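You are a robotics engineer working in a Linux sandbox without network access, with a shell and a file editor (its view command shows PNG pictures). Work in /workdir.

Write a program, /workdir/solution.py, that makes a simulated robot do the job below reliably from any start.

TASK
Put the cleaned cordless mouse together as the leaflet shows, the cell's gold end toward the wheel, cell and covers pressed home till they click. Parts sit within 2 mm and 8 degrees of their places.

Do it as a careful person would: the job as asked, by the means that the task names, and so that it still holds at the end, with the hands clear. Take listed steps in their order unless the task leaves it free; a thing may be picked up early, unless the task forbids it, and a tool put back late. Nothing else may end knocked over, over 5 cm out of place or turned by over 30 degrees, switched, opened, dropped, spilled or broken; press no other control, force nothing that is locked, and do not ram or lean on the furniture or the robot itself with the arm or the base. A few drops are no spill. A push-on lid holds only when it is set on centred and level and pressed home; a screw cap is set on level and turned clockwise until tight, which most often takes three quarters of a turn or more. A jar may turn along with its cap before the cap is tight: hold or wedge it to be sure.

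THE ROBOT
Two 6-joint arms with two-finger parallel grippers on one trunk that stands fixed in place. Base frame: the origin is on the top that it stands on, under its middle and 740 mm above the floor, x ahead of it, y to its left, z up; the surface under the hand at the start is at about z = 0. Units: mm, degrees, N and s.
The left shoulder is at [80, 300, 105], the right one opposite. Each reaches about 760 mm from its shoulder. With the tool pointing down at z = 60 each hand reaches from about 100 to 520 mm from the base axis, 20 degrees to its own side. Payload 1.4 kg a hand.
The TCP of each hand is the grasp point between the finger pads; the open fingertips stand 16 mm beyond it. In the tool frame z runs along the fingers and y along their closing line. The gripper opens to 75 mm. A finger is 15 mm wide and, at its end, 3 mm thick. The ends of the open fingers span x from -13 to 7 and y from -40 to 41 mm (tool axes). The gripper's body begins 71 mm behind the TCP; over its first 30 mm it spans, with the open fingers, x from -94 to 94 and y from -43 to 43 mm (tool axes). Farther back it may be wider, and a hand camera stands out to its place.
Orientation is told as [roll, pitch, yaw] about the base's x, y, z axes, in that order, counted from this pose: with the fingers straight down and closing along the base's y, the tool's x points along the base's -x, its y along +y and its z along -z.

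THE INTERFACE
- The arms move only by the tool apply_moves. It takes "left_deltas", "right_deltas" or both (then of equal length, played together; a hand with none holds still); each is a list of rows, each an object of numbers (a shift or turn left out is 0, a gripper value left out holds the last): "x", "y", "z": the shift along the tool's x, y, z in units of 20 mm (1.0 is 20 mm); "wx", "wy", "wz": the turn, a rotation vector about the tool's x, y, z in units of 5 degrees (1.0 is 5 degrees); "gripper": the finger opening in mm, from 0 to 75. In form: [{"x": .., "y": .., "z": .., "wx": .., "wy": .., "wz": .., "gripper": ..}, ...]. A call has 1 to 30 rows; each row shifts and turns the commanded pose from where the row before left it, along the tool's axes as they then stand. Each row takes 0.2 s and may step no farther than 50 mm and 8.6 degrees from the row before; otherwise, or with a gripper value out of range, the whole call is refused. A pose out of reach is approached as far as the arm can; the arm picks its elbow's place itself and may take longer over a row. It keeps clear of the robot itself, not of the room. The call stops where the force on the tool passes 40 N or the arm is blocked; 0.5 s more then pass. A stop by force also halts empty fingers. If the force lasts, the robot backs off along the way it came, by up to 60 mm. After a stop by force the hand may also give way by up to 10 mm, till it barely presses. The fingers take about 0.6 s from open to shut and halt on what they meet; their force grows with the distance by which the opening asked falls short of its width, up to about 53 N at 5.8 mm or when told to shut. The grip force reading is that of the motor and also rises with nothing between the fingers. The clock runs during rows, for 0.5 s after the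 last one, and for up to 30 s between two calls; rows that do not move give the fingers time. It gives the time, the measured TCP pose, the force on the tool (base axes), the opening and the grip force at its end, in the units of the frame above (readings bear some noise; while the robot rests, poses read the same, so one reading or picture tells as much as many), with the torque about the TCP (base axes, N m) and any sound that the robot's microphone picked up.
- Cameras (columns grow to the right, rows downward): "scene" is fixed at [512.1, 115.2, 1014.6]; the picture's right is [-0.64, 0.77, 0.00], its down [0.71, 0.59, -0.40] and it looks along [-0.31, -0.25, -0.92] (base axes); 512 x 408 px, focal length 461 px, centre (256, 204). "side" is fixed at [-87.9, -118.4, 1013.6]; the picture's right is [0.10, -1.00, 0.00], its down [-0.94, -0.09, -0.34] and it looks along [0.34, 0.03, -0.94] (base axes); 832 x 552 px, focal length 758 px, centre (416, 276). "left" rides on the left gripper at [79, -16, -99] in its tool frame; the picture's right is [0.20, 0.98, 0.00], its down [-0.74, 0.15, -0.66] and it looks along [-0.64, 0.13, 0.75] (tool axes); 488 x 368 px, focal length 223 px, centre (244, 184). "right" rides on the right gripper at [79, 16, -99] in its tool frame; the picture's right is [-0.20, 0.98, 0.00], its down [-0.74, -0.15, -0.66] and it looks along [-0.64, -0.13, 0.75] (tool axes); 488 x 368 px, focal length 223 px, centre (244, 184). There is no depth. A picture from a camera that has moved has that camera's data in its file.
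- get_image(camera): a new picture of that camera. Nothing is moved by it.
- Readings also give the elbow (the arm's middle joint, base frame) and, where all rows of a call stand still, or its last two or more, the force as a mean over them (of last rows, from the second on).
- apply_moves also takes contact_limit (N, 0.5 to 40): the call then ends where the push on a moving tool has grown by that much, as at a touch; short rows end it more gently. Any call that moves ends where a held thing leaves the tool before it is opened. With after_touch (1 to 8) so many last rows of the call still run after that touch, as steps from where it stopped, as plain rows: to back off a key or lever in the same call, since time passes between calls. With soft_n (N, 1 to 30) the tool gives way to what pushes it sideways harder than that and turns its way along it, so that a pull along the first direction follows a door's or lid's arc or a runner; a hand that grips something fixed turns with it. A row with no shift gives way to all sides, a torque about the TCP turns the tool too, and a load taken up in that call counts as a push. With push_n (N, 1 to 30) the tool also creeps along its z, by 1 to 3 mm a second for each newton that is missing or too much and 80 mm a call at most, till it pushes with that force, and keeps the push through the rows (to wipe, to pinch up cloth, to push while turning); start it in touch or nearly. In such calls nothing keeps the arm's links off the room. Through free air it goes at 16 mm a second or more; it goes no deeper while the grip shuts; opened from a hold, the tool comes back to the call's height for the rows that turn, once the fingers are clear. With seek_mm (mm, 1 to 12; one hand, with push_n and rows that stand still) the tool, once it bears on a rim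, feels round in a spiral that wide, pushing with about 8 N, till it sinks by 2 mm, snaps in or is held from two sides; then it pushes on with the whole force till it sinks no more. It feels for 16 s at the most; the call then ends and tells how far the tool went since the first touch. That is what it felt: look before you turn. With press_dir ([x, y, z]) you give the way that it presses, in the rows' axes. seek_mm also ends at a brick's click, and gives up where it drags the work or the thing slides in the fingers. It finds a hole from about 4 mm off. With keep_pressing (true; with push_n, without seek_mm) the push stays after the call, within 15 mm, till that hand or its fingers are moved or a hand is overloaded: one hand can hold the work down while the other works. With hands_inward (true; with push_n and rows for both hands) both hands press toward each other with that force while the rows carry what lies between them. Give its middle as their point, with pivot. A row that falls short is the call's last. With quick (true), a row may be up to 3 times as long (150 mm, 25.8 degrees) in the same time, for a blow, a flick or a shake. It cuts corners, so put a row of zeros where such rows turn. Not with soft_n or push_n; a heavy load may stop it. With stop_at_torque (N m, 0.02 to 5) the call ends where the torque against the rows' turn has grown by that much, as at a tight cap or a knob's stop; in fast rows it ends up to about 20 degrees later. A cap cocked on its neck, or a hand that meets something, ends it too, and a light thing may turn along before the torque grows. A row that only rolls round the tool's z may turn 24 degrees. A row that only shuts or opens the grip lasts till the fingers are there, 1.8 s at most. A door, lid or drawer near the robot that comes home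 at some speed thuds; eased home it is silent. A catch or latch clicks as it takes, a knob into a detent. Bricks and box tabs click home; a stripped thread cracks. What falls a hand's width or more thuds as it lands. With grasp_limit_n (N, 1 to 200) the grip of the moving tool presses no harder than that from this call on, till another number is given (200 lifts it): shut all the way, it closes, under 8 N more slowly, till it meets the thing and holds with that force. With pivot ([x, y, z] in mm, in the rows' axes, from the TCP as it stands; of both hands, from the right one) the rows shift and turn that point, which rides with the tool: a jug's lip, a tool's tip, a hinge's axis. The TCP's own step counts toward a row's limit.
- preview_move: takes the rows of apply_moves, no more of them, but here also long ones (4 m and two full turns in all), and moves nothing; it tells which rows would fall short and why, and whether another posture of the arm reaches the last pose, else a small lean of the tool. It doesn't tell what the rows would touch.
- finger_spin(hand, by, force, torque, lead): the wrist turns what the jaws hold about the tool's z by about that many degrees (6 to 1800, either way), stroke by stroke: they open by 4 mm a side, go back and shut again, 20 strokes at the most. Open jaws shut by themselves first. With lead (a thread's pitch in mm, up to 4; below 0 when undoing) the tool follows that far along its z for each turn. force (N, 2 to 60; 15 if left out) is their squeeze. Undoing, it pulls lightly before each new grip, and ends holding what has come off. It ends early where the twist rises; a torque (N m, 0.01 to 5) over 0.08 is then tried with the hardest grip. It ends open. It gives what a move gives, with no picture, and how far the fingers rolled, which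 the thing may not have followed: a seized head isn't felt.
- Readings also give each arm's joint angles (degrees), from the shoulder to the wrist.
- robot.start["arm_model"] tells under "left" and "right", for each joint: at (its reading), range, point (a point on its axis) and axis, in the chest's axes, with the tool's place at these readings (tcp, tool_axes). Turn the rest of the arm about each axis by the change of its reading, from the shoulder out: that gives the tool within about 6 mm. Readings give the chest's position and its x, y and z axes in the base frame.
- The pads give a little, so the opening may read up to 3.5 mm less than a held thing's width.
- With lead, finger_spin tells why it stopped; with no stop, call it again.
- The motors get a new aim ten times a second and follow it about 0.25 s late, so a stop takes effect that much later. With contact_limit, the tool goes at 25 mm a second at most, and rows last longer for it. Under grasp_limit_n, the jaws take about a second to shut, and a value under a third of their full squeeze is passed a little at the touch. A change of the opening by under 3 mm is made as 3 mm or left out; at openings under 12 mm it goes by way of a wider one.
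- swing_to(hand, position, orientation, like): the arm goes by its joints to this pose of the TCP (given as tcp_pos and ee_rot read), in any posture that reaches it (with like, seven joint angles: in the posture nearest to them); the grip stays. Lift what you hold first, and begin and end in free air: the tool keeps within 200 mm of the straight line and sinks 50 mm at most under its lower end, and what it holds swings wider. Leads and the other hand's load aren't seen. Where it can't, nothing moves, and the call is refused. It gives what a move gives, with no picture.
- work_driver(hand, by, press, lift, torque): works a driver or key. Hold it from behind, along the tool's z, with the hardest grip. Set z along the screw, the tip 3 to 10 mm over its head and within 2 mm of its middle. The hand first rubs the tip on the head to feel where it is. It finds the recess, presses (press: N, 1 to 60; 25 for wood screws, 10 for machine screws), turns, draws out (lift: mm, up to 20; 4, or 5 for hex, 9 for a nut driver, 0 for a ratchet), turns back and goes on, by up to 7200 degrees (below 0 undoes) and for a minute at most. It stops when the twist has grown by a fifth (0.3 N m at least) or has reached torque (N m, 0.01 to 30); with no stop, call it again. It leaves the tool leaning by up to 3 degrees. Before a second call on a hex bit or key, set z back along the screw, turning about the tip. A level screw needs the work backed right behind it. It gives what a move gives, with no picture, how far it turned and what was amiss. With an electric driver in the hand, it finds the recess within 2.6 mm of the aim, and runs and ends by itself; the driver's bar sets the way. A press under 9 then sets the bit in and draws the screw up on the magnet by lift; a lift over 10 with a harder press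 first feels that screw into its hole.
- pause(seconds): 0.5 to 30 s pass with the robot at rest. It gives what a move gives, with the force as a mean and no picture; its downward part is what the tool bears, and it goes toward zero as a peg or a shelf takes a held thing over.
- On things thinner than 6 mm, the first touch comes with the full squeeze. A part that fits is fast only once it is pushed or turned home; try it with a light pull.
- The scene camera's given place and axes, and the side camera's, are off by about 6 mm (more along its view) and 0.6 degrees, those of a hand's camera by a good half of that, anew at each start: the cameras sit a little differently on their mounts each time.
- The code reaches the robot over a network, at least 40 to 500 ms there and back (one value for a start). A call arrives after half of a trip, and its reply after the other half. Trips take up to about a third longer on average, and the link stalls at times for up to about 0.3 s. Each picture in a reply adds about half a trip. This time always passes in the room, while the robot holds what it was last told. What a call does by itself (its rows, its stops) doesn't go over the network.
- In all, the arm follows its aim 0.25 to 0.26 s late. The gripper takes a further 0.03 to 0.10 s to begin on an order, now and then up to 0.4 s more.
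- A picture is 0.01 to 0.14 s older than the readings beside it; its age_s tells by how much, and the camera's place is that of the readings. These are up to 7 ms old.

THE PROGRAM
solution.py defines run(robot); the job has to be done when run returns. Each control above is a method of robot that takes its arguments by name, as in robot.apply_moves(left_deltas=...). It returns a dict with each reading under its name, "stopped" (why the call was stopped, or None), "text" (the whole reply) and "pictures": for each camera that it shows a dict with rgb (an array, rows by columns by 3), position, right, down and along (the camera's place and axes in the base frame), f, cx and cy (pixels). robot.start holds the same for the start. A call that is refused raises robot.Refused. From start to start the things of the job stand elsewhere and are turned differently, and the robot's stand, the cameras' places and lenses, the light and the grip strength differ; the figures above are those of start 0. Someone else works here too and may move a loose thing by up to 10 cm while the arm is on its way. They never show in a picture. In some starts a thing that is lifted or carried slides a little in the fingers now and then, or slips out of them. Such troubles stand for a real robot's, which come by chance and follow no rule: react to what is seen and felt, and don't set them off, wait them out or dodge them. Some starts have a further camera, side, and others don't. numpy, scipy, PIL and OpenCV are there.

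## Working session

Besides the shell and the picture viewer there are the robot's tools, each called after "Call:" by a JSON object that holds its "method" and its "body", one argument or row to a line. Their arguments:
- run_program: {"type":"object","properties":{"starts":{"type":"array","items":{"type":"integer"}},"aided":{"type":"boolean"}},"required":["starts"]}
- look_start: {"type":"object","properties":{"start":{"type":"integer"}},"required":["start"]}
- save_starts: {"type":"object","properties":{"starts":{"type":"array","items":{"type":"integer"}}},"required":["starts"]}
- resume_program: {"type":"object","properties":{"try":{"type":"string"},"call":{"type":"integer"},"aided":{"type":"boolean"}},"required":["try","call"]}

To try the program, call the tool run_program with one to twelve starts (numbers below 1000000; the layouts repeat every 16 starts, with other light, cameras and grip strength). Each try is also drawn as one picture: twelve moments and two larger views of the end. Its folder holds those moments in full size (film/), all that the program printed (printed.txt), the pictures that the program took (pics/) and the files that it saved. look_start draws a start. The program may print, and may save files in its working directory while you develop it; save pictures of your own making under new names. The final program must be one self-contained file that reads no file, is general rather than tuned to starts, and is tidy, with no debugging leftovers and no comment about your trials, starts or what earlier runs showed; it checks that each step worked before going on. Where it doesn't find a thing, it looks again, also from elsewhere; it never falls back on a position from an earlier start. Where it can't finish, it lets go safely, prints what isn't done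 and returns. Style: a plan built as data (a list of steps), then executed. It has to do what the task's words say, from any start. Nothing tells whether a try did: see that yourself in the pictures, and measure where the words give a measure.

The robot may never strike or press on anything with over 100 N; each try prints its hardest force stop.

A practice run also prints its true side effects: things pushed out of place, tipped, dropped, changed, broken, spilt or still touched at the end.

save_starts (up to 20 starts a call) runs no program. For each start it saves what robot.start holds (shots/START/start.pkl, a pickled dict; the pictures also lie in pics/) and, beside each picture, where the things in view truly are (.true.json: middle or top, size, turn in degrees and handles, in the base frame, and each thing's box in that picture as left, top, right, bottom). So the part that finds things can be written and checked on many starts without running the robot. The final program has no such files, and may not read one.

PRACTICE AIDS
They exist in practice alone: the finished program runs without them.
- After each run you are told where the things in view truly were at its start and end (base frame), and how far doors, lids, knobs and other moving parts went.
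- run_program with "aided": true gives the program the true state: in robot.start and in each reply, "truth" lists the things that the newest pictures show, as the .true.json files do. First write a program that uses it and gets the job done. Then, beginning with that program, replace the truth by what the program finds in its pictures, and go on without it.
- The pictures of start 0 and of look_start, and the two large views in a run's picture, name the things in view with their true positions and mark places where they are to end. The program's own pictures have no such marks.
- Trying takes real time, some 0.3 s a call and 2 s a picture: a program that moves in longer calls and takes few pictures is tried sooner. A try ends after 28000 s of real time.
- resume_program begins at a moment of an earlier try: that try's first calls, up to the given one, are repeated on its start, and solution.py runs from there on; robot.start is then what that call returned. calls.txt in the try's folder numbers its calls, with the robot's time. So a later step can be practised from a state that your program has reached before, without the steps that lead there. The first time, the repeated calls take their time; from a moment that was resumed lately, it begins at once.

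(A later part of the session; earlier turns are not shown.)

```bash
cd /workdir/dev; cat p5_job.py | sed -n 1,420p
```

```text
# ---------------------------------------------------------------- the job

HOVER = 45          # height over a grip or a seat at which the hand arrives
CRUISE = 88         # height of the tool on its way across the table
REGRIP = 60         # the effort that it is worth to save setting a thing down and taking it anew
ATTEMPTS = 7        # at each step of the plan
PITCHES = (0, 10, -10, 19, -19, 27, -27, 34, -34, 40, -40)
NUDGES = (0, 1.5, -1.5, 3, -3)      # offsets along the mouse with which a part is offered, one after the other
FORCES = (9, 17, 27)                # with which it is pressed, till it clicks
# Turns (about the closing line, about the fingers) by which a part may have slid or swung in the grip.
SLIDES = [(0, 11), (0, -11), (14, 0), (-14, 0), (0, 22), (0, -22)]
SWINGS = [(sign * swing, 0) for swing in range(28, 141, 16) for sign in (1, -1)]


def nearby(place, other):
    off = gap(levelled(place), levelled(other))
    return length(off[:2]) < 35 and abs(off[5]) < 18


def within(off, across, height, angle):
    return length(off[:2]) < across and abs(off[2]) < height and length(off[3:]) < angle


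def by_cost(options):
    """Pairs of a cost and an option, the cheapest first, without those that are out of the question."""
    return sorted((pair for pair in options if pair[0] < np.inf), key=lambda pair: pair[0])


def cheapest(options, extra, count=1):
    """Those few of the pairs of a cost and an option that are cheapest once an extra cost is added."""
    best = []
    for cost, option in by_cost(options):
        if len(best) == count and cost > best[-1][0] - 4:
            break
        best = by_cost(best + [(cost + extra(option), option)])[:count]
    return best


class Bench:
    """The two arms, and what is known about the things on the table."""

    def __init__(self, robot):
        self.robot = robot
        self.arms = [Arm(robot, side) for side in ('left', 'right')]
        self.parts = {part.name: part for part in PARTS}    # each as it lies now
        self.places = {}                # where the mouse and the parts on the table were last seen
        self.former = {}                # where things were when they were last gone for
        self.inside = {}                # the parts that lie in the mouse, with their poses in the shell
        self.taken = np.zeros((0, 2))   # points of the table on which something lies
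        self.leaflet = []               # its body, once it has been seen
        self.surveyed = set()           # the things whose places are known from the scene camera alone
        self.errors = []                # of the scene camera, as the hands have found them
        self.correction = np.zeros(2)   # that is made to what the scene camera shows
        self.subject = None             # the name of the thing that the present step is about
        self.wary = False               # whether something may have been turned over in the present step
        self.misses = Counter()         # how often a hand did not find a thing where it was thought to be
        self.blame = Counter()          # extra effort for ways to hold a part that have gone wrong
        self.lifts = Counter()          # corrections to the height of each hand's grip on each part
        self.trying = None              # the part and the way to hold it that were chosen last
        self.clicks_before = 0          # heard before the present step
        self.vain_presses = 0           # on the present part since it was put in

    @property
    def mouse(self):
        return self.parts[MOUSE.name]

    def clicked(self):
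        return sum(arm.clicks for arm in self.arms) > self.clicks_before

    def begin_step(self, name):
        self.clicks_before = sum(arm.clicks for arm in self.arms)
        self.misses.clear()
        self.subject, self.wary, self.vain_presses = name, False, 0

    def shun(self):
        """Makes the way that was tried last, and less so those like it, dearer."""
        if self.trying:
            name, way = self.trying
            self.blame.update({(name, way): 10, (name, way.arm, way.side): 5})
            self.trying = None

    def lies_inside(self, name, place):
        """Notes a part's pose in the shell, or with None that it is no longer there."""
        self.places.pop(name, None)
        self.inside = {each: lie for each, lie in {**self.inside, name: place}.items() if lie is not None}
        pieces = sum((moved(self.parts[each].model.pieces, lie) for each, lie in self.inside.items()), MOUSE.model.pieces)
        self.parts[MOUSE.name] = replace(MOUSE, model=Model(pieces))

    def carrier(self, part):
        """The thing on the table by which a part is followed, and the part's pose in its frame."""
        if part.name not in self.inside:
            return self.parts[part.name], np.eye(4)
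        return self.mouse, levelled(self.inside[part.name])

    # ---- getting about

    def effort(self, arm, tool, opening, things=(), force=0):
        """How awkward it is for an arm to come down among some things to a pose of the tool, and to
        press there with a force; infinite if it cannot."""
        low = arm.solve(tool)
        high = arm.solve(shift(z=HOVER) @ tool, low) if arm.margin(low) > 3 else None
        margin = min(arm.margin(low), arm.margin(high))
        if margin < 3:
            return np.inf
        postures = [low, (low + high) / 2, high] + ([low + arm.give(low, force)] if force else [])
        own = min(arm.own_room(joints, opening) for joints in postures)
        room = min(arm.room(joints, opening, self.leaflet, table=True) for joints in (low, high))
        if room < 2 or own < -7 or arm.margin(postures[-1]) < 0:
            return np.inf
        among = arm.room(low, opening, things)
        return (2 * max(0, 13 - margin) + max(0, 30 - room) / 2 + 12 * max(0, 9 - room) + 1.2 * max(0, 30 - own)
                + 2.5 * max(0, 14 - among) + 10 * max(0, -among) + max(0, low[1] - 30) / 5)

    def routes(self, arm, goal):
        """Joint paths to a pose that keep clear of the room and the robot, the directest first."""
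        def own_room(joints):
            return arm.own_room(joints, arm.opening) if arm.margin(joints) > 1 else -np.inf

        def clearances(joints):
            return arm.room(joints, arm.opening, self.leaflet, table=True), own_room(joints), arm.tool_at(joints)[2, 3]

        def raised(joints, height):
            tool = arm.tool_at(joints)
            higher = (arm.solve(shift(z=lift) @ tool, joints) for lift in np.arange(height - tool[2, 3], 0, -10))
            return next((each for each in higher if own_room(each) > min(5, own_room(joints))), joints)

        def way_out(joints):
            if own_room(raised(joints, cruise)) > 20:
                return [joints, raised(joints, cruise)]
            low = raised(joints, CRUISE - 18)
            steps = [shift(*apply(turn(z=angle), (45, 0, 0))) for angle in range(0, 360, 30)]
            aside = max([low] + [arm.solve(step @ arm.tool_at(low), low) for step in steps], key=own_room)
            return [joints, low, aside, raised(aside, cruise)]

        def leg(start, end):
            tools = [arm.tool_at(start + (end - start) * share) for share in np.linspace(0, 1, 5)]
            steps = sum(max(length(gap(a, b)[:3]) / 28, length(gap(a, b)[3:]) / 5) for a, b in zip(tools, tools[1:]))
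            shares = np.linspace(0, np.pi, int(steps) + 4)[1:]
            return [start + (end - start) * (1 - np.cos(share)) / 2 for share in shares] if steps > 0.05 else []

        def through(stops):
            return sum((leg(a, b) for a, b in zip(stops, stops[1:])), [])

        end, cruise = arm.solve(goal), CRUISE + arm.overhang
        if arm.margin(end) < 0:
            return
        leaving, arriving = way_out(arm.joints), way_out(end)[::-1]
        first, last = leaving[-1], arriving[0]
        folded = [arm.solve(arm.foot @ shift(radius, 0, 110) @ DOWN) for radius in (250, 330)]
        detours = [[]] + [[np.r_[heading, middle[1:5], roll] for heading, roll in stops] for middle in folded
                          for stops in ([(last[0], last[5])], [(first[0], first[5])],
                                        [(first[0], first[5]), (last[0], last[5])],
                                        [(first[0], first[5]), (0, first[5]), (0, last[5]), (last[0], last[5])])]
        least = np.min([(13, 12, cruise), clearances(first), clearances(last)], axis=0) - (1, 4, 14)
        for detour in detours:
            across = through([first, *detour, last])
            if all((clearances(joints) > least).all() for joints in across):
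                yield through(leaving) + across + through(arriving) + [end]

    def travel(self, arm, goal, height=HOVER):
        """Takes one hand to some height over a pose, with the other arm out of its way.
        Gives False if there is no way there, or none from there down to the pose."""
        for other in self.arms:
            if other is not arm:
                self.park(other)
        for extra in sorted({arm.overhang, 0}, reverse=True):
            for path in itertools.islice(self.routes(arm, shift(z=height + extra) @ goal), 3):
                low = arm.solve(goal, path[-1])
                if arm.margin(low) > 0 and arm.allows(arm.aims(path + list(np.linspace(path[-1], low, 6)))):
                    arm.follow(path)
                    return True
        return False

    def park(self, arm):
        """Swings an arm aside; if it holds something, only as far as the table is watched."""
        if arm.parked:
            return
        for path in self.routes(arm, arm.foot @ turn(z=(15 if arm.held else 85) * arm.outward) @ shift(230, 0, 120) @ DOWN):
            if arm.allows(arm.aims(path)):
                arm.follow(path)
                arm.parked = not arm.held
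                return
        arm.regain()
        raise Trouble(f'the {arm.side} arm finds no way to its rest')

    # ---- finding things

    def lies(self, name):
        return [part for part in PARTS + OTHER_LIES if part.name == name and part is not MOUSE] or [self.mouse]

    def lost(self):
        """The names of the things whose whereabouts are not known."""
        held = [arm.held.name for arm in self.arms if arm.held]
        return [name for name in self.parts if name not in (*self.places, *self.inside, *held)]

    def pick_out(self, shot, name, count):
        """The best match for a thing, however it lies, anywhere in a picture but on another thing."""
        def unclaimed(spot):
            return all(thing.model.heights(apply(inverse(thing.pose), (*spot, 3))).max() > 0
                       for thing in self.things_but(name) + self.leaflet)

        best, doubt = NO_MATCH, 0.01 if self.wary else 0.06
        for part in self.lies(name):
            if self.wary or best.score < 0.76:
                match = shot.find(part, filter(unclaimed, shot.spots(part, count)))
                if match.body and unclaimed(match.body.pose[:2, 3]) and shot.in_view(match.body):
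                    best = best_of([best, match._replace(score=match.score - doubt * (part in OTHER_LIES))])
        return best

    def found(self, match):
        self.parts[match.part.name] = match.part
        self.places[match.part.name] = match.part.on_table(match.body.pose)
        self.surveyed.discard(match.part.name)

    def survey(self, name=None):
        """Finds the free table and all lost things in a picture of the whole scene; the named
        thing, if need be, in one from the side."""
        for arm in self.arms:
            self.park(arm)
        for camera in ('scene', 'side'):
            if camera == 'side' and not (name in self.lost() and camera in self.robot.start['pictures']):
                break
            shot = Shot(self.robot.get_image(camera=camera)['pictures'][camera])
            if camera == 'scene':
                shot.camera = shift(*self.correction) @ shot.camera
                self.leaflet = find_leaflet(shot) or self.leaflet
                grid = lattice(WORK_X[::2], WORK_Y[::2], [6])[:, :, 0]
                self.taken = grid[shot.read(1 - shot.occupied, grid) < 0.4][:, :2]
            for body in self.leaflet:
                shot.hide(body)
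            for each in self.lost():
                match = self.pick_out(shot, each, 6)
                note('survey', camera, each, match.part and int(match.part.top), match.score, match.body and match.body.pose, shot=shot, bodies=[match.body])
                if match.score > 0.6:
                    self.found(match)
                    self.surveyed |= {each} if camera == 'scene' else set()

    def rummage(self, name):
        """Looks with a hand's camera, from either end, whether the present part lies in the mouse or close by it."""
        for side in (1, -1):
            if self.subject == MOUSE.name or MOUSE.name not in self.former or name not in self.lost():
                return
            self.places.setdefault(MOUSE.name, self.former[MOUSE.name])
            views = {way: effort + abs(way.pitch - 19) + 40 * (way.side != side)
                     for way, effort in self.picking(self.mouse).items()}
            arm = self.go_to(self.mouse, views).arm
            self.lies_inside(self.subject, None)
            shot = arm.look()
            mouse = shot.find_near(self.mouse, self.places.pop(MOUSE.name))
            note('rummage', mouse.score, mouse.body.fit, mouse.body.pose, shot=shot, bodies=[mouse.body])
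            rest = copy.deepcopy(shot)
            rest.absorb(mouse.body)
            (score, body, part), shell = max((shot.find_with(mouse.body, part, guess, 3) for part in self.lies(self.subject)
                                              for guess in part.seats + rest.suspects(part, mouse.body)),
                                             key=lambda pair: pair[0].score - 0.03 * (pair[0].part in OTHER_LIES))
            note('rummaged', self.subject, part in OTHER_LIES, score, body.fit, shell.fit, untwist(inverse(shell.pose) @ body.pose), shot=shot, bodies=[shell, body])
            if score > 0.62 and shell.fit > 0.35:
                self.parts[part.name] = part
                self.examine(arm, part, shell.pose, [inverse(shell.pose) @ body.pose] + part.seats)
            elif mouse.score > 0.58:
                self.found(mouse)
            else:
                self.survey()

    def search(self, name):
        """Looks over the table with the hands' cameras, from place to place."""
        for arm in self.arms:
            for heading, radius in ((-45, 190), (-85, 200), (-45, 320), (10, 190), (0, 320), (60, 190)):
                view = arm.foot @ turn(z=heading * arm.outward) @ shift(radius, 0, 80) @ DOWN
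                if name in self.lost() and self.effort(arm, view, arm.opening) < np.inf and self.travel(arm, view):
                    match = self.pick_out(arm.look(), name, 4)
                    note('search', name, match.score, match.body and match.body.pose)
                    if match.score > 0.62 and match.body.fit > 0.4:
                        self.found(match)

    def locate(self, name):
        """A thing's pose; it is looked for if that is not known."""
        looks = [self.survey] + ([] if any(arm.held for arm in self.arms) else [self.rummage]) + [self.search]
        first = self.misses[name] // 2 % len(looks)
        for look in looks[first:] + looks[:first]:
            if name in self.lost():
                look(name)
        if name in self.lost():
            raise Trouble(f'the {name} was not found')
        if name in self.inside:
            return self.locate(MOUSE.name) @ levelled(self.inside[name])
        self.former[name] = self.places[name]
        return self.places[name]

    # ---- measuring with a hand's camera

    @staticmethod
    def level(arm, part, *bodies):
        """The first body lies flat on the table, so any tilt that it shows is the hand's own."""
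        if bodies[0].fit > 0.5:
            axis = bodies[0].pose[:3, 2 if part.spin is None else part.spin]
            share = 1 if part.spin is None else -0.6 * axis[2]
            arm.learn(share * np.degrees(np.cross(axis, (0, 0, 1))), bodies)

    def compare(self, arm, part, expected, body):
        """Corrects the hand's turn and the scene camera's place from a thing that both have seen."""
        off = gap(expected, levelled(body.pose))
        if length(off[:2]) > 28 or abs(off[5]) > 9:
            return
        if part.spin is None and part.radius > 15:
            arm.learn((0, 0, -0.6 * off[5]), [body])
        self.errors.append(self.correction + gap(expected, body.pose)[:2])
        change = np.sum(self.errors, axis=0) / (len(self.errors) + 0.3) - self.correction
        self.correction, self.taken = self.correction + change, self.taken + change
        self.places.update({name: shift(*change) @ self.places[name] for name in self.surveyed & set(self.places)})
        self.leaflet = [Body(LEAFLET, shift(*change) @ stand.pose) for stand in self.leaflet]

    def spot(self, arm, thing):
        """Looks for a thing from over its place. Gives its body, or None if it lies elsewhere or otherwise."""
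        expected = self.places.pop(thing.name)
        for lift in (0, 60):
            if lift:
                arm.rise(lift)
            shot = arm.look()
            match = shot.find_near(thing, expected)
            if match.score < 0.7 or self.wary:
                match = best_of([match, self.pick_out(shot, thing.name, 4)])
            score, body, part = match
            note('spot', thing.name, part and int(part.top), score, body and body.fit, body and body.pose, shot=shot, bodies=[body])
            if score > 0.58 and body.fit > 0.4:
                self.level(arm, part, body)
                there = part is thing and nearby(expected, body.pose)
                if part is not thing:
                    self.shun()
                if there and thing.name in self.surveyed:
                    self.compare(arm, part, expected, body)
                self.found(match)
                return body if there else None
        self.misses[thing.name] += 1
        if self.misses[thing.name] > 1:
            self.shun()
        return None

    def track(self, arm, thing, body):
        """The body of a thing on the table once more, after a short move of the hand."""
        shot = arm.look()
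        body = Body(thing.lying, levelled(body.pose), thing.spread(3, 3, 4, 1.5, 1.5, 3), levelled(body.pose))
        score = shot.slide(body, 8)
        shot.fit([body])
        note('track', thing.name, score, body.fit, untwist(inverse(body.expected) @ body.pose), shot=shot, bodies=[body])
        if body.fit < 0.25 or score < 0.45:
            self.places.pop(thing.name)
            raise Trouble(f'the {thing.name} was lost from view')
        self.level(arm, thing, body)
        return body

    def feel(self, arm, *behind):
        """Measures how the part lies in the fingers; it may have slid or swung. Gives whether it
        still lies much as it was taken."""
        part, shot = arm.held, arm.look(False)
        shot.blockers += behind

        def turned(swing, yaw, reach):
            spread = part.spread(1, reach / 2.5, reach / 2.5, 0.7 * reach, 2, 3)
            body = Body(part.model, arm.tool @ PADS @ turn(y=swing, z=yaw) @ inverse(PADS) @ arm.in_hand, spread)
            body.expected = body.pose
            return Match(shot.slide(body, reach, behind), body, part)

        def fitted(trial, *reaches):
            shot.fit([trial.body], reaches + (4, 3, 2, 1.5, 1.5))
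            change = length(untwist(inverse(arm.tool @ arm.in_hand) @ trial.body.pose))
            return trial._replace(score=shot.rate(trial.body, behind) - min(change / 700, 0.1))

        best = fitted(turned(0, 0, 8))
        for slide in SLIDES if part is not WHEEL else ():
            if best.score < 0.68:
                best = best_of([best, fitted(turned(*slide, 10))])
        if best.score < 0.64 and part is not WHEEL:
            trials = sorted((turned(*swing, 8 + part.radius / 2) for swing in SWINGS), key=lambda trial: -trial.score)
            best = best_of([best] + [fitted(trial, 6) for trial in trials[:5]])
        note('feel', best.score, best.body.fit, untwist(inverse(arm.tool @ arm.in_hand) @ best.body.pose), shot=shot, bodies=[best.body])
        if best.score < 0.45:
            return part is WHEEL  # which may be all but hidden
        arm.in_hand = inverse(arm.tool) @ best.body.pose
        off = untwist(inverse(arm.in_hand) @ inverse(arm.grip))
        return length(off[:3]) < 7 + 3 * part.hollow and abs(off[3]) < 14

    def check_grip(self, arm, *behind):
        if not self.feel(arm, *behind):
            raise Trouble(f'the {arm.held.name} has slid in the fingers')

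    def watch(self, arm, mouse, touching=False):
        """Measures the mouse and the part in the fingers in one picture. Gives the mouse's body."""
        part, shot = arm.held, arm.look(False)
        held = Body(part.model, arm.tool @ arm.in_hand, part.spread(0.5, 1, 1, 2 + 3 * touching, 1, 1.5))
        mouse = Body(mouse.model, levelled(mouse.pose), np.array([2, 2, 2, 1, 1, 1.5]))
        held.expected, mouse.expected = held.pose, mouse.pose
        shot.slide(held, 3, [mouse])
        shot.slide(mouse, 8, [held])
        shot.fit([mouse, held])
        note('watch', (mouse.fit, held.fit), untwist(inverse(mouse.expected) @ mouse.pose), untwist(inverse(held.expected) @ held.pose), shot=shot, bodies=[mouse, held])
        if mouse.fit < 0.3:
            self.places.pop(MOUSE.name)
            raise Trouble('the mouse was lost from view')
        if not touching:
            self.level(arm, self.mouse, mouse, held)
        arm.in_hand = inverse(arm.tool) @ held.pose
        self.places[MOUSE.name] = MOUSE.on_table(mouse.pose)
        if held.fit < 0.45 and part is not WHEEL:
            self.check_grip(arm, mouse)
        return mouse

    def examine(self, arm, part, mouse, guesses):
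        """Measures and notes how a part lies in or by the mouse, given guesses at its pose in the shell."""
        self.lies_inside(part.name, None)
        shot = arm.look()
        pairs = [shot.find_with(Body(self.mouse.model, levelled(mouse)), part, guess, 1) for guess in guesses]
        (score, body, _), shell = max(pairs, key=lambda pair: pair[0].score)
        lie = inverse(shell.pose) @ body.pose
        note('examine', part.name, [m[0].score for m in pairs], [gap(seat, lie) for seat in part.seats], shell.fit, body.fit, shot=shot, bodies=[shell, body])
        self.places[MOUSE.name] = MOUSE.on_table(shell.pose)
        if score > 0.5 and lie[2, 3] > part.rest + 2.5:
            self.lies_inside(part.name, lie)
        elif score > 0.5:
            self.places[part.name] = part.on_table(body.pose)
```

```bash
cd /workdir/dev; cat p5_job.py | sed -n 420,860p
```

```text
            self.places[part.name] = part.on_table(body.pose)

    def seated(self, name):
        """Whether a part lies in its seat or, if it has to be pressed, squarely over it."""
        part, lie = self.parts[name], self.inside.get(name)
        limits = (3.2, 6, 10) if part.clicks else (2, 2.3, 5)
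        return lie is not None and any(within(gap(seat, lie), *limits) for seat in part.seats)

    # ---- choosing grips

    def ways(self, part):
        return [Way(*way) for way in itertools.product(self.arms, (1, -1), PITCHES, part.slants)]

    def things_but(self, *names):
        """Boxes round the other things on the table."""
        return [Body(self.parts[name].bounds, place) for name, place in self.places.items() if name not in names]

    def efforts(self, part, places, ways, in_mouse=False, force=0):
        """For each way to hold a part, the effort of holding it at the easiest of these places."""
        things = self.things_but(part.name, in_mouse and MOUSE.name)
        return {way: self.blame[part.name, way] + self.blame[part.name, way.arm, way.side]
                + min(self.effort(way.arm, place @ part.hold(way), part.opening(way), things, force) for place in places)
                for way in ways}

    def picking(self, part, force=0):
        """For each way to hold a part, the effort of taking it so."""
        efforts = self.efforts(part, [self.locate(part.name)], self.ways(part), part.name in self.inside, force)
        return {way: efforts[way] + abs(way.pitch) / 3 + min(way.pitch, 0) ** 2 / 50 + abs(way.slant) * 0.8
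                for way in efforts}

    def placing(self, part, mouse):
        """For each way to hold a part, the effort of fitting it so into a mouse that lies there."""
        least, best, most = part.pitches
        pitches = {way: pitch_of(part.seats[0] @ part.hold(way)) for way in self.ways(part) if not way.slant}
        ways = [way for way in pitches if least < pitches[way] < most]
        efforts = self.efforts(part, [mouse @ seat for seat in part.seats], ways, True, FORCES[-1] * part.clicks)
        return {way: efforts[way] + min(abs(pitches[way] - best) * 1.3, 30) + max(0, -part.view * way.side) for way in ways}

    def turning(self, part):
        """For each way to hold an upset part, the effort of laying it down so in its next lie."""
        pitches = {way: abs(pitch_of(inverse(part.onward[1]) @ part.hold(way))) for way in self.ways(part)}
        least = max(min(pitches.values()), 30)
        return {way: 6 * max(0, pitch - least) for way, pitch in pitches.items() if pitch < least + 16}

    def free_places(self, part, yaws):
        """Poses on the free table between the arms, the roomiest first, with a cost for each."""
        rim = np.vstack([part.rim, part.rim / 2, (0, 0, 0)])
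        tree, spots = cKDTree(np.vstack([self.taken_but_for(part), (0, 0)])), []
        for x, y, yaw in itertools.product(range(170, 360, 20), range(-200, 201, 20), yaws):
            place = flat(x, y, part.rest, yaw)
            room = tree.query(apply(place, rim)[:, :2])[0].min()
            if room > 18:
                spots.append((2 * max(0, 42 - room) + length(place[:2, 3] - (230, 0)) / 10, place))
        return by_cost(spots)

    def taken_but_for(self, part):
        """The points of the table that are taken by other things than this part."""
        if part.name not in self.places:
            return self.taken
        return self.taken[length(self.taken - self.places[part.name][:2, 3]) > 1.4 * part.radius + 18]

    # ---- taking up and setting down

    def go_to(self, part, costs):
        """Takes a hand over a part, for the cheapest way to hold it that the robot allows. Gives that way."""
        place = self.locate(part.name)
        for way in sorted((way for way in costs if costs[way] < np.inf), key=costs.get)[:20]:
            if abs(way.arm.opening - part.opening(way)) > 3:
                way.arm.fingers(part.opening(way))
            self.trying = (part.name, way)
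            if self.travel(way.arm, place @ part.hold(way), HOVER + 10):
                note('go to', part.name, way.arm.side, *way[1:], costs[way])
                return way
        raise Trouble(f'no hand reaches the {part.name}')

    def home_in(self, part, way, stages):
        """Steers the hand by its camera to heights over its hold on a part, each within a tolerance.
        Gives the part's pose, or None if it turns out that the hold has to be chosen anew."""
        arm, (thing, lie) = way.arm, self.carrier(part)
        body = self.spot(arm, thing)
        if body is None:
            self.taken = np.zeros((0, 2))
            return None
        if not arm.reaches(levelled(body.pose) @ lie @ part.hold(way)):
            self.shun()
            return None
        for height, tolerance in stages:
            floor = -np.inf
            for attempt in range(5):
                goal = shift(z=height) @ levelled(body.pose) @ lie @ part.hold(way)
                raised = max(0, floor - goal[2, 3])
                goal = shift(z=raised) @ goal
                misses = abs(gap(arm.tool, goal)) / tolerance
                note('near', gap(arm.tool, goal))
                if attempt and misses.max() < 1.2 + 0.25 * attempt:
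                    break
                floor = max(floor, arm.settle(goal, tolerance))
                body = self.track(arm, thing, body)
            if raised > 9 or misses.max() > 3:
                arm.rise(HOVER)
                raise Trouble(f'the fingers do not get to the {part.name}')
        return levelled(body.pose) @ lie

    def take(self, part, costs):
        """Takes a part up in the cheapest way that the robot allows. Gives that way, or None if it has to
        be chosen anew."""
        way = self.go_to(part, costs)
        arm, grip, lift = way.arm, part.hold(way), self.lifts[way.arm, part.name]
        place = self.home_in(part, way, [(part.top - part.grip[2] + 8, (2.5, 2.5, 4, 3, 3, 3)),
                                         (lift, (1.3, 1.3, 1.1, 2.5, 2.5, 2.5))])
        if place is None:
            return None
        offset = (inverse(place) @ arm.tool @ inverse(grip))[:3, 3]
        arm.fingers(0, part.squeeze)
        note('gripped', arm.opening, arm.skew)
        if not part.width - 4.5 < arm.opening < part.width + 2.5 + abs(way.slant) / 6:
            self.lifts[arm, part.name] += 2.5 if arm.opening > part.width else -2.5
            arm.fingers(max(arm.opening + 4, part.opening(way)))
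            arm.rise(HOVER)
            if part.name in self.inside:
                self.lies_inside(part.name, None)
            raise Trouble(f'the grip on the {part.name} failed')
        self.taken = self.taken_but_for(part)
        self.places.pop(part.name, None)
        arm.held, arm.grip = part, part.hold(way._replace(slant=0))
        arm.in_hand = inverse(arm.grip) @ shift(0, -offset[1], -offset[2])
        if part.name in self.inside:
            tipped = untwist(inverse(self.carrier(part)[1]) @ self.inside[part.name])[3]
            arm.in_hand = arm.in_hand @ turn(x=tipped * (part.spin != 0))
            self.draw_out(arm, place @ inverse(self.carrier(part)[1]))
        arm.rise(HOVER - 15)
        self.check_grip(arm)
        return way

    def draw_out(self, arm, mouse):
        """Lifts a part a little out of the mouse, which lies at that pose; puts it back if the mouse comes along."""
        name, lie, before = arm.held.name, self.inside[arm.held.name], arm.tool
        self.lies_inside(name, None)
        arm.rise(15)
        shot = arm.look()
        body = Body(self.mouse.model, shift(z=7) @ mouse, np.array([4, 4, 8, 3, 3, 3]))
        shot.slide(body, 12)
        shot.fit([body])
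        stays, comes = (length(gap(at, body.pose)[:3]) for at in (mouse, arm.tool @ inverse(before) @ mouse))
        note('draw out', stays, comes, body.fit, shot=shot, bodies=[body])
        if comes < 0.7 * stays:
            arm.lower(shift(z=-4) @ before)
            self.let_go(arm)
            self.lies_inside(name, lie)
            raise Trouble(f'the {name} sticks in the mouse')

    @staticmethod
    def let_go(arm):
        part, arm.held = arm.held, None
        arm.fingers(min(75, max(arm.opening, part.width) + part.slack))
        arm.rise(HOVER - 5)

    @staticmethod
    def landing(arm, most):
        """The tool's poses, in the frame of the held part as it is to lie, when that first touches the
        table and when it lies flat. If the hand would have to tip by more than the given angle for
        that, the part's lower end is drawn along the table till it has swung round in the fingers."""
        grip = inverse(arm.in_hand)
        rest = pitch_of(grip) - np.clip(pitch_of(grip), -most, most)
        end = grip @ PADS @ turn(y=-rest) @ inverse(PADS)
        points = arm.held.model.points
        heights = apply(end @ arm.in_hand, points)[:, 2]
        depth = points[:, 2].min() - heights.min() if rest else 0
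        along = np.cross(grip[:3, 1], (0, 0, 1))
        along *= np.sign(along @ (points[heights.argmin()] - (grip @ PADS)[:3, 3]))
        return shift(*depth * (1.5 * along + (0, 0, 1))) @ end, end

    def hover(self, arm, places):
        """Takes the held part over the best of these places. Gives that, and the tool's poses for the landing."""
        things, opening = self.things_but(), arm.opening + arm.held.slack
        pitch, options = abs(pitch_of(inverse(arm.in_hand))), []
        for most in [40] + [angle for angle in (32, 22, 10) if angle < pitch]:
            holds, extra = self.landing(arm, most), 1.5 * max(0, pitch - most)
            options += [(cost + extra, (place, *(place @ hold for hold in holds))) for cost, place in places]

        def effort(option):
            first, last = option[1:]
            least = self.effort(arm, last, opening, things)
            return least if least == np.inf or np.allclose(first, last) else max(least, self.effort(arm, first, opening))

        for _, option in cheapest(options, effort, 6):
            if self.travel(arm, option[1], 25):
                return option
        raise Trouble(f'there is no place for the {arm.held.name}')

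    def set_down(self, arm, places):
        """Puts what the hand holds on the table, at one of these places, each given with its cost."""
        part = arm.held
        for _ in range(3):
            place, first, last = self.hover(arm, places)
            before = arm.in_hand
            self.feel(arm)
            if within(gap(before, arm.in_hand), 6, 6, 9):
                break
        note('set down', part.name, place, gap(last, first)[:3], pitch_of(last))
        self.wary |= not np.allclose(first, last)
        arm.land([shift(z=12) @ first, first, last, shift(z=-6) @ last])
        self.places[part.name] = place
        self.surveyed.discard(part.name)
        self.taken = np.vstack([self.taken, apply(place, part.model.points)[:, :2]])
        self.let_go(arm)

    def move(self, part, places):
        """Lays a part at one of these places, each given with its cost, unless it turns out not to lie
        where it was seen. Gives whether it did."""
        def laying(way):
            square = way._replace(slant=0)
            best = cheapest(places, lambda place: self.efforts(part, [place], [square])[square])
            return best[0][0] - places[0][0] if best else np.inf

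        picking = by_cost((effort, way) for way, effort in self.picking(part).items())
        costs = {way: effort + 10 * REGRIP for effort, way in picking}
        way = self.take(part, {**costs, **{way: cost for cost, way in cheapest(picking[:20], laying, 5)}})
        if way:
            self.set_down(way.arm, places)
        return way is not None

    def turn_over(self, arm):
        """Puts the upset part that a hand holds down in its next lie."""
        part, lie = arm.held.onward
        arm.held, arm.in_hand, self.parts[part.name] = part, arm.in_hand @ lie, part
        self.set_down(arm, self.room_for(part, range(0, 360, 30)))

    def bring(self, name):
        """Takes a part with a grip in which it can be fitted, laying it otherwise first if need be."""
        for _ in range(9):
            self.locate(name)
            part = self.parts[name]
            placing = self.turning(part) if part.onward else self.placing(part, self.locate(MOUSE.name))
            picking, best = self.picking(part), min(placing, key=placing.get)
            costs = {way: picking[way] + placing[way] + 2 * way.arm.parked for way in placing}
            worth = REGRIP * (2 if part.onward else 1) + self.blame[name, best.arm, best.side]
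            note('bring', name, min(costs.values()), placing[best])
            if placing[best] > 1.5 * REGRIP and name not in self.inside and self.set_out(MOUSE.name):
                continue
            if min(costs.values()) > placing[best] + worth:
                self.move(part, by_cost((cost + 2 * min(self.efforts(part, [place], [best])[best], REGRIP), place)
                                        for cost, place in self.room_for(part, range(0, 360, 30))[:240]))
                continue
            way = self.take(part, costs)
            if way and part.onward:
                self.turn_over(way.arm)
            elif way:
                return way
        raise Trouble(f'there is no grip in which the {name} can be fitted')

    def room_for(self, part, yaws):
        """The free places for a part; the scene is looked at first if something has been moved."""
        if not len(self.taken):
            self.survey()
        return self.free_places(part, yaws)

    # ---- putting a part in

    def carry(self, way):
        """Takes the held part over its seat. Gives the mouse's body and the seat."""
        arm, part = way.arm, way.arm.held
        for _ in range(4):
            place, force = self.locate(MOUSE.name), FORCES[-1] * part.clicks
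            goals = [place @ seat @ inverse(arm.in_hand) for seat in part.seats]
            efforts = [self.effort(arm, goal, arm.opening, force=force) for goal in goals]
            best = np.argmin(efforts)
            if efforts[best] > 1.5 * REGRIP or not self.travel(arm, goals[best]):
                raise Trouble(f'the {part.name} needs another grip')
            mouse = self.spot(arm, self.mouse)
            if mouse:
                self.check_grip(arm, mouse)
                return mouse, part.seats[best]
            self.taken = np.zeros((0, 2))
        raise Trouble('the mouse does not lie still')

    @staticmethod
    def held_in(arm, mouse):
        """The held part's pose in the shell."""
        return inverse(mouse.pose) @ arm.tool @ arm.in_hand

    def insert(self, arm, mouse, seat, nudge):
        """Lowers the held part into its seat, station by station, and presses it if it is one that
        clicks. Gives the mouse's body and whether the part may be let go."""
        part = arm.held
        for number, (offset, height, tolerance) in enumerate(part.way_in):
            if number:
                arm.rise(height - gap(seat, self.held_in(arm, mouse))[2])
                mouse = self.watch(arm, mouse)
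            for attempt in range(7):
                goal = levelled(mouse.pose) @ shift(0, offset + nudge, height) @ seat
                off = gap(arm.tool @ arm.in_hand, goal)
                note('station', height, off)
                if (attempt or number) and within(off, tolerance * (1 + attempt / 8), 2.5, 2.5):
                    break
                arm.settle(goal @ inverse(arm.in_hand), (0.55 * tolerance, 0.55 * tolerance, 1.5, 1.2, 1.2, 0.9))
                mouse = self.watch(arm, mouse)
            if not within(off, tolerance + 2, 6, 6):
                return mouse, False
        arm.lower(shift(*off[:2], off[2] - height - 4) @ arm.tool)
        if not self.clicked():
            mouse = self.watch(arm, mouse, touching=True)
            off = gap(seat, self.held_in(arm, mouse))
            note('down', off)
            if not (within(off, 3.2, 6, 8) if part.clicks else within(off, 2.5, 3.5, 6)):
                return mouse, False
        for force in FORCES[:2] if part.clicks else ():
            if not self.clicked():
                arm.lean(force)
                note('leaned', force, self.clicked())
        return mouse, True

    def put_in(self, name):
        """Fetches a part, lets it go in its seat and looks how it lies there."""
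        way = self.bring(name)
        arm, part = way.arm, way.arm.held
        mouse, seat = self.carry(way)
        for nudge in NUDGES:
            mouse, home = self.insert(arm, mouse, seat, nudge)
            lie = self.held_in(arm, mouse)
            if home:
                self.let_go(arm)
                return self.examine(arm, part, mouse.pose, [seat, lie])
            arm.rise(max(8, part.way_in[0][1] + 4 - gap(seat, lie)[2]))
            mouse = self.watch(arm, mouse)
            self.check_grip(arm, mouse)
        raise Trouble(f'the {name} does not go home')

    def press(self, name):
        """Presses on top of a part that lies in its seat, with the fingertips."""
        part = self.parts[name]
        top = replace(part, grip=(0, part.grip[1] / 3, part.top), slants=(0,))
        way = self.go_to(top, {way: effort + abs(way.pitch) for way, effort in self.picking(top, FORCES[-1]).items()})
        arm = way.arm
        arm.fingers(part.thumb, 15)
        place = self.home_in(top, way, [(9, (0.9, 0.9, 2, 2, 2, 4))])
        if place is None:
            return
        arm.lower(shift(z=-16) @ arm.tool)
        for force in (*FORCES, FORCES[-1] + 5):
            if not self.clicked():
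                arm.lean(force)
        note('pressed', self.clicked())
        arm.rise(HOVER - 15)
        if not self.clicked():
            self.vain_presses += 1
            self.examine(arm, part, place @ inverse(self.carrier(part)[1]), [self.inside[name], *part.seats])

    # ---- the steps

    def set_out(self, name):
        """Lays the mouse where the hands can work on it, unless it lies well enough. Gives whether it did."""
        def awkwardness(place):
            return sum(min(40, max(self.effort(arm, place @ shift(0, y, 14) @ MOUSE.hold(Way(arm, side, 0, 0)), 60, force=20)
                                   for y in (-18, 34))) for arm in self.arms for side in (1, -1))

        def toil(place):
            return sum(min(effort + min(picking[way], REGRIP) for way, effort in self.placing(part, place).items())
                       for part, picking in pickings.items())

        for _ in range(4):
            present = self.locate(name)
            pickings = {part: self.picking(part) for part in self.parts.values()
                        if part.name in self.places and part is not self.mouse}
            spots = self.room_for(self.mouse, range(45, 136, 15))[:70]
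            spots = by_cost(((cost + awkwardness(place)) / 2, place) for cost, place in spots)
            spots = [(cost, place @ turn(z=yaw)) for cost, place in spots for yaw in (0, 180)]
            best = by_cost((cost + toil(place), place) for cost, place in spots[:6])
            note('set out', toil(present), best[:2])
            if not best or toil(present) < best[0][0] + REGRIP / 2:
                return False
            if self.move(self.mouse, best + [(cost + best[-1][0], place) for cost, place in spots[6:]]):
                return True
        raise Trouble('the mouse does not lie still')

    def fit(self, name):
        """Puts a part into its seat in the mouse, and presses it home if it is one that clicks."""
        if not self.clicked():
            self.locate(name)
            if not self.seated(name) or self.vain_presses > 1:
                self.vain_presses = 0
                self.put_in(name)
        if self.parts[name].clicks and self.seated(name) and not self.clicked():
            self.press(name)
        part = self.parts[name]
        if not (self.clicked() if part.clicks else self.seated(name)):
            raise Trouble(f'the {name} is not home')
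        lie = self.inside.get(name, np.eye(4))
        self.lies_inside(name, min(part.seats, key=lambda seat: length(gap(seat, lie))))

    def free_hands(self):
        """Puts down whatever a hand holds, on the free table near it."""
        for arm in self.arms:
            if arm.held:
                part, here = arm.held, levelled(arm.tool @ arm.in_hand)
                self.survey()
                spots = self.free_places(part, yaw_of(here) + np.arange(0, 360, 30))
                self.set_down(arm, [(cost + length(gap(here, place)) / 10, place) for cost, place in spots])

    def withdraw(self, _):
        """Takes both arms well clear of the mouse."""
        for arm in self.arms:
            self.park(arm)

    def carry_out(self, step, name):
        """Tries a step of the plan until it has worked. Gives None, or what went wrong last."""
        self.begin_step(name)
        for _ in range(ATTEMPTS):
            try:
                self.free_hands()
                step(self, name)
                return None
            except (Trouble, self.robot.Refused) as trouble:
                note('TROUBLE', trouble)
                self.shun()
                self.wary, reason = True, str(trouble)
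        return reason


PLAN = [('lay the shell within easy reach', Bench.set_out, 'mouse'),
        ('seat the board on its pins', Bench.fit, 'board'),
        ('drop the wheel into its forks', Bench.fit, 'wheel'),
        ('press the cell in, gold end toward the wheel', Bench.fit, 'cell'),
        ('press the button cover on', Bench.fit, 'button cover'),
        ('press the palm cover on', Bench.fit, 'palm cover')]


def run(robot):
    bench = Bench(robot)
    for number, (_, step, name) in enumerate(PLAN):
        reason = bench.carry_out(step, name)
        if reason and step is not Bench.set_out:
            print(f'Gave up: {reason}. Not done:', '; '.join(words for words, _, _ in PLAN[number:]))
            break
    reason = bench.carry_out(Bench.withdraw, None)
    if reason:
        print(f'The hands are not clear: {reason}.')
```

```bash
cd /workdir/dev; cat p1_geometry.py p2_models.py
```

```text
"""Puts a cordless mouse together: board, wheel, cell, button cover and palm cover into the shell.

The scene camera tells roughly where the parts lie. A hand's camera then fits a model of each part
to its picture, and the arm is corrected until the part in the fingers is over its seat. Lengths
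are in mm, angles in degrees, forces in N.
"""
import copy
import itertools
from collections import Counter, namedtuple
from dataclasses import dataclass, replace

import cv2
import numpy as np
from scipy.spatial import ConvexHull, cKDTree
from scipy.spatial.transform import Rotation


class Trouble(Exception):
    """A step went wrong in a way that another attempt may put right."""


# ---------------------------------------------------------------- poses (4 x 4 matrices)

def pose(rotation=np.eye(3), position=(0, 0, 0)):
    matrix = np.eye(4)
    matrix[:3, :3], matrix[:3, 3] = rotation, position
    return matrix


def turn(x=0, y=0, z=0):
    """The pose that is turned by this rotation vector."""
    return pose(cv2.Rodrigues(np.radians(np.array([x, y, z], float)))[0])


def shift(x=0, y=0, z=0):
    return pose(position=(x, y, z))


def flat(x, y, z, yaw):
    return shift(x, y, z) @ turn(z=yaw)


def inverse(matrix):
    return pose(matrix[:3, :3].T, -matrix[:3, :3].T @ matrix[:3, 3])


def apply(matrix, points):
    return np.asarray(points, float) @ matrix[:3, :3].T + matrix[:3, 3]


def twist(step):
    return shift(*step[:3]) @ turn(*step[3:])


def untwist(matrix):
    return np.r_[matrix[:3, 3], Rotation.from_matrix(matrix[:3, :3]).as_rotvec(degrees=True)]


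def gap(start, end):
    """Shift and rotation vector from one pose to another, along the base's axes."""
    return np.r_[end[:3, 3] - start[:3, 3], untwist(end @ inverse(start))[3:]]


def yaw_of(matrix):
    return np.degrees(np.arctan2(matrix[1, 0] - matrix[0, 1], matrix[0, 0] + matrix[1, 1]))


def pitch_of(tool):
    """By how much a hand is tipped about its fingers' closing line; the camera's side up is positive."""
    return np.degrees(np.arctan2(tool[2, 0], -tool[2, 2]))


def levelled(place):
    return flat(*place[:3, 3], yaw_of(place))


def wrap(angle):
    return (angle + 180) % 360 - 180


def length(vectors):
    return np.linalg.norm(vectors, axis=-1)


def unit(vectors):
    return vectors / np.maximum(length(vectors), 1e-9)[..., None]


def lattice(*axes):
    return np.stack(np.meshgrid(*axes), -1).astype(float)


# ---------------------------------------------------------------- shapes

TABLE, SHELL, BLACK, FINGER, WHITE, CIRCUIT, GOLD, BLUE, RED, STEEL, GREY, BRIGHT, SHADE = STUFFS = range(13)


class Model:
    """A solid made of convex pieces, each given as (corners, stuff)."""

    def __init__(self, pieces):
        self.pieces = pieces
        points, planes, edges, owners = [], [], [], []
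        for number, (corners, _) in enumerate(pieces):
            hull = ConvexHull(corners)
            faces, face = np.unique(hull.equations.round(4), axis=0, return_inverse=True)
            face = face.ravel() + len(planes)
            for i, (triangle, beside) in enumerate(zip(hull.simplices + len(points), hull.neighbors)):
                edges += [(triangle[k - 1], triangle[k - 2], face[i], face[j])
                          for k, j in enumerate(beside) if j > i and face[i] != face[j]]
            owners += [number] * len(faces)
            points += list(hull.points)
            planes += list(faces)
        self.points, self.planes, self.edges, self.owners = map(np.array, (points, planes, edges, owners))
        self.stuffs = np.array([stuff for _, stuff in pieces])
        self.sharp = (self.planes[self.edges[:, 2], :3] * self.planes[self.edges[:, 3], :3]).sum(1) < 0.85

    def heights(self, eye):
        """How far the eye stands in front of each face."""
        return self.planes[:, :3] @ eye + self.planes[:, 3]

    def cast(self, eye, rays):
        """For each ray, one over the depth at which it meets the solid (0: never) and the stuff there."""
        heights = self.heights(eye)
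        heights[abs(heights) < 1e-6] = -1e-6
        scaled = (-self.planes[:, :3] / heights[:, None]).astype(np.float32)
        entry, leave = np.zeros((2, len(self.pieces), len(rays)), np.float32)
        for bound, faces, extreme in ((entry, heights > 0, np.minimum), (leave, heights < 0, np.maximum)):
            pieces, first = np.unique(self.owners[faces], return_index=True)
            bound[pieces] = extreme.reduceat(rays.astype(np.float32) @ scaled[faces].T, first, axis=1).T
        nearness = np.where(entry > np.maximum(leave, 0), entry, 0)
        return nearness.max(0), self.stuffs[nearness.argmax(0)]


def box(xs, ys, zs):
    return list(itertools.product(xs, ys, zs))


def lathe(axis, profile, at=(0, 0, 0), sides=24):
    """A round solid about the x, y or z axis, from pairs of radius and place along that axis."""
    angles = np.linspace(0, 2 * np.pi, sides, endpoint=False)
    ring = np.c_[np.cos(angles), np.sin(angles)]
    return np.vstack([np.insert(radius * ring, axis, along, axis=1) for radius, along in profile]) + at


def outline(inset, z, count=49):
    """The mouse's oval outline; the first half of its points goes round the front."""
    angles = np.linspace(0, 2 * np.pi, count)
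    ring = np.c_[np.cos(angles), np.sin(angles)]
    ring /= (abs(ring) ** 2.6).sum(1, keepdims=True) ** (1 / 2.6)
    return np.c_[ring * (27 - inset, 54 - inset), np.full(count, z)]


def wall(corners, sections, stuff):
    rings = [outline(inset, z) for inset, z in corners]
    return [(np.vstack([ring[k:k + 2] for ring in rings]), stuff) for k in range(sections)]


def mirrored(pieces):
    return pieces + [(np.multiply(corners, (-1, 1, 1)), stuff) for corners, stuff in pieces]


def moved(pieces, place):
    return [(apply(place, corners), stuff) for corners, stuff in pieces]


def shell_pieces():
    return [(np.vstack([outline(1, 0), outline(0, 1.5), outline(0, 5)]), SHELL),
            *wall([(2.5, 4.9), (4.5, 9.9), (4.65, 9.9), (4.65, 4.9)], 48, SHELL),
            *mirrored([(lathe(2, [(1.5, 1), (1.5, 9.5), (0.5, 12.2)], (10, 12, 0), 12), SHELL),
                       (box((7.55, 10), (-5, -1), (5, 15.3)), SHELL),
                       (box((7.55, 10), (-40, -36), (5, 15.3)), SHELL)]),
            (box((-4.5, 4.5), (6, 7), (5, 18.9)), GOLD),
            (box((-4.5, 4.5), (-48.3, -47.5), (5, 18.9)), STEEL),
            (box((11.9, 18.1), (-8.8, -7.4), (5, 5.1)), WHITE),
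            (box((14.3, 15.7), (-11.2, -5), (5, 5.1)), WHITE),
            (box((12, 17.8), (-31.8, -29), (5, 5.1)), WHITE)]


def board_pieces():
    horns = [(box((4.6, 7.9), (inner, outer), (11.9, 13.7)) + box((6, 7.9), (flare, outer), (16,)), WHITE)
             for inner, flare, outer in ((2.05, 0, -1.5), (5.95, 8, 9.5))]
    return [(box((-15, 15), (-15, 15), (0, 1.45)), CIRCUIT),
            (box((-4, 4), (-14, -9.2), (1.45, 3.6)), BLACK),
            *mirrored([(lathe(2, [(4.3, 1.45), (4.3, 1.5)], (10, -10, 0)), WHITE),
                       (lathe(2, [(2.15, 1.45), (2.15, 1.55)], (10, -10, 0)), CIRCUIT),
                       (box((4.6, 7.9), (-1.5, 9.5), (1.45, 11.9)), WHITE), *horns,
                       (box((9.35, 14.5), (1, 13), (1.45, 7.2)), BLACK),
                       (box((10.8, 13.2), (8.8, 10.4), (7.2, 7.9)), RED)])]


def wheel_pieces():
    return [(lathe(0, [(10.8, -3.5), (12, -2), (12, 2), (10.8, 3.5)], sides=36), BLACK),
            (lathe(0, [(8.5, -3.6), (8.5, 3.6)]), WHITE),
            (lathe(0, [(1.5, -8.5), (1.5, 8.5)], sides=16), WHITE)]


def cell_pieces():
    return [(lathe(1, [(7.15, -25), (7.15, 9.2)], sides=32), BLUE),
            (lathe(1, [(7.15, 9.2), (7.15, 24)], sides=32), GOLD),
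            (lathe(1, [(2.4, 24), (2.4, 25.2)], sides=16), STEEL)]


def button_cover_pieces():
    def half_width(y):
        return 27 * (1 - (y / 54) ** 2.6) ** (1 / 2.6)

    def roof(x, y):
        ridge = (12.8 + 2.2 * y / 54) * (1 - y / 54)
        return x, y, 16.6 + ridge * max(1 - (abs(x) / half_width(y)) ** 2.44, 0) ** 0.48

    rows = 54 * np.sin(np.linspace(0, 1.44, 13))
    button = [roof(5.3 + (half_width(y) - 5.3) * part, y)
              for y in rows for part in (0, 0.3, 0.55, 0.72, 0.85, 0.94, 0.985, 1)]
    strips = [([roof(x, y) for x in (-5.3, 5.3) for y in ends] + box((-5.3, 5.3), ends, (16.6,)), GREY)
              for ends in ((0, 13), (39.5, 53.6))]
    pieces = (wall([(0, 0), (2, 0), (0, 16.6), (2, 16.6)], 24, BLACK) + strips
              + mirrored([(button + box((5.3,), rows, (16.6,)), BLACK)]))
    return moved(pieces, shift(y=-26.9))


def palm_cover_pieces():
    rim = outline(0, 0)[:25]
    lengthwise = (rim[:, 1] / 54) ** 2
    dome = [np.c_[rim[:, :2] * size, 17 + 12.1 * ((1 - lengthwise) * (1 - size ** 2.74) ** 0.55
                                                  + lengthwise * (1 - size ** 3.3) ** 0.58)]
            for size in (1, 0.985, 0.95, 0.89, 0.8, 0.68, 0.52, 0.3, 0)]
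    pieces = wall([(0, 0), (2, 0), (0, 17), (2, 17)], 24, RED) + [(np.vstack(dome), RED)]
    return moved(pieces, flat(0, 26.9, 0, 180))


def finger_model(opening, last=-56):
    """Both fingers in the tool's frame, from their tips back to the given z."""
    sections = [box((-3.5, 5.7), (0.1, 2.3), (14.9,)), box((-5.8, 6.7), (0.1, 2.8), (13.4,)),
                box((-17.5, 6.7), (0.1, 5.1), (0.2,)), box((-29, 6.7), (0.9, 7.4), (-12.7,)),
                box((-17.6 + 0.9 * last, 6.7), (0.1 - 0.06 * last, 2.1 - 0.42 * last), (last,))]
    finger = moved([(sum(sections[:4], []), FINGER), (sum(sections[3:], []), FINGER)], shift(y=opening / 2))
    return Model(finger + [(corners * (1, -1, 1), stuff) for corners, stuff in finger])


DOWN = np.diag([-1.0, 1.0, -1.0, 1.0])   # the tool with its fingers straight down
FINGERTIPS = np.array([1.0, 0.0, 15.0])  # the middle of the fingers' end in the tool's frame
PADS = shift(z=12)                       # about where a part swings between them
LEAFLET = Model([(box((0, 193), (-210, 210), (0,)) + box((135,), (-210, 210), (265,)), WHITE)])

# A way to hold a part: the camera toward its nose (side 1) or tail (-1), the hand tipped about the
# fingers' closing line by pitch, and that line turned out of square by slant.
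Way = namedtuple('Way', 'arm side pitch slant')


@dataclass(eq=False)
class Part:
    """A part as it lies on the table. The fingers close along its x axis; its nose is at +y."""
    name: str
    model: Model
    rest: float                     # height of its origin over the table
    seats: list                     # its poses in the shell, any of which will do
    grip: tuple                     # where the fingertips go
    width: float                    # between the fingers
    squeeze: float
    way_in: tuple = ()              # stations down to the seat: offset along y, height, allowed error
    pitches: tuple = (-11, 0, 11)   # the hand's least, best and greatest pitch at the seat
    view: float = 0                 # how much better its seat is seen from the nose than from the tail
    slants: tuple = (0,)            # how far out of square it may be taken, if only to be laid elsewhere
    slack: float = 13               # by how much the fingers open to let it go
    thumb: float = None             # if it clicks home: the fingers' opening for pressing on its top
    spin: int = None                # the axis about which it looks the same
    hollow: bool = False            # whether it roofs the table under it over
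    onward: tuple = None            # if it has to be turned over: its next lie, and that one's pose

    def __post_init__(self):
        self.clicks = self.thumb is not None
        low, high = self.model.points.min(0), self.model.points.max(0)
        self.top, self.bounds = high[2], Model([(box(*zip(low, high)), BLACK)])
        footprint = ConvexHull(self.model.points[:, :2])
        self.radius, self.rim = np.sqrt(footprint.volume / np.pi), self.model.points[footprint.vertices] * (1, 1, 0)
        shade = [(np.vstack([self.rim * (0.94, 0.94, 0) + (0, 0, z) for z in (0, 0.05)]), SHADE)]
        self.lying = Model(self.model.pieces + shade) if self.hollow else self.model
        rays = lattice(np.arange(-60, 60), np.arange(-60, 60), [-1000]).reshape(-1, 3)
        nearness, stuffs = self.model.cast(np.array([0, 0, 1000]), rays)
        self.mix = np.bincount(stuffs[nearness > 0], minlength=len(STUFFS)) / (nearness > 0).sum()

    def spread(self, *values):
        """Uncertainties of its pose, less the turn that cannot be seen."""
        return np.where(np.arange(-3, 3) == (np.nan if self.spin is None else self.spin), 0.01, values)

    def hold(self, way):
        """The tool's pose in the part's frame."""
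        slope = np.sin(np.radians(way.pitch))
        lead = max(12 * slope, 6 * slope) * way.side
        return (flat(*self.grip, way.slant) @ flat(0, lead, 5.5 * abs(slope), -90 * way.side)
                @ DOWN @ turn(y=way.pitch) @ shift(*-FINGERTIPS))

    def opening(self, way):
        """How far the fingers open to come down round the part."""
        slant = np.radians(abs(way.slant))
        return min(75, (self.width + 14 * np.sin(slant)) / np.cos(slant) + 17)

    def on_table(self, place):
        return flat(*place[:2, 3], self.rest, yaw_of(place))

    def upsets(self, *steps):
        """The lies of this part when it is tipped further and further over, each given as a rotation and
        the point of the part to take it by. Each is righted by way of the one before."""
        lies, onward, before = [], self, np.eye(4)
        for rotation, grip in steps:
            lie = rotation @ shift(z=-self.top / 2)
            lie = shift(z=-apply(lie, self.model.points)[:, 2].min()) @ lie
            onward = replace(self, model=Model(moved(self.model.pieces, lie)), seats=[], slants=(0,), hollow=False,
                             grip=apply(lie, grip), onward=(onward, lie @ inverse(before)))
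            lies, before = lies + [onward], lie
        return lies


MOUSE = Part('mouse', Model(shell_pieces()), 0, [], (0, -4, 2), 54, 20, slants=(0, 20, -20))
BOARD = Part('board', Model(board_pieces()), 0, [shift(0, 22, 5)], (0, 4, 11.5), 15.8, 18,
             ((2.2, 21, 1.2), (0.2, 10.5, 0.6)), (-11, 10, 21), view=-6, slants=(0, 18, -18))
WHEEL = Part('wheel', Model(wheel_pieces()), 12, [flat(0, 26, 18.5, yaw) for yaw in (0, 180)], (0, 0, 4.8), 7, 18,
             ((0, 18.5, 0.7),), (-11, 10, 21), slants=(0, 20, -20), spin=0)
CELL = Part('cell', Model(cell_pieces()), 7.25, [shift(0, -20.8, 13)], (0, 0, -3.8), 14.5, 30,
            ((0, 17, 0.6),), (-6, 19, 21), view=6, slants=(0, 20, -20, 40, -40), thumb=0, spin=1)
BUTTON_COVER = Part('button cover', Model(button_cover_pieces()), 0, [shift(0, 27, 5)], (0, -15, 7), 54, 25,
                    ((0, 26, 2.5), (0.2, 9, 0.7)), view=-40, slants=(0, 22, -22), thumb=22, hollow=True)
PALM_COVER = Part('palm cover', Model(palm_cover_pieces()), 0, [shift(0, -27, 5)], (0, 15, 7), 54, 25,
                  ((-4, 33, 2), (-1, 9, 0.7)), view=40, slants=(0, 22, -22), thumb=22, hollow=True)
# A wheel that has fallen over leans on its axle. It is taken by its rim and tipped upright.
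FALLEN_WHEEL = Part('wheel', Model(moved(wheel_pieces(), turn(x=28) @ turn(y=-90))), 8.2,
                    [flat(0, 26, 18.5, yaw) @ turn(x=90 - 28) for yaw in (90, -90)], (0, 0, -6), 24, 18,
                    ((0, 18.5, 0.7),), (-36, 28, 36), slack=7)
PARTS = (MOUSE, BOARD, WHEEL, CELL, BUTTON_COVER, PALM_COVER)
OTHER_LIES = (FALLEN_WHEEL,
              *BUTTON_COVER.upsets((turn(x=90), (0, -17, 13)), (turn(x=192), (0, -13, 11))),
              *PALM_COVER.upsets((turn(x=-90), (0, 17, 13)), (turn(x=-188), (0, 13, 11))))
```

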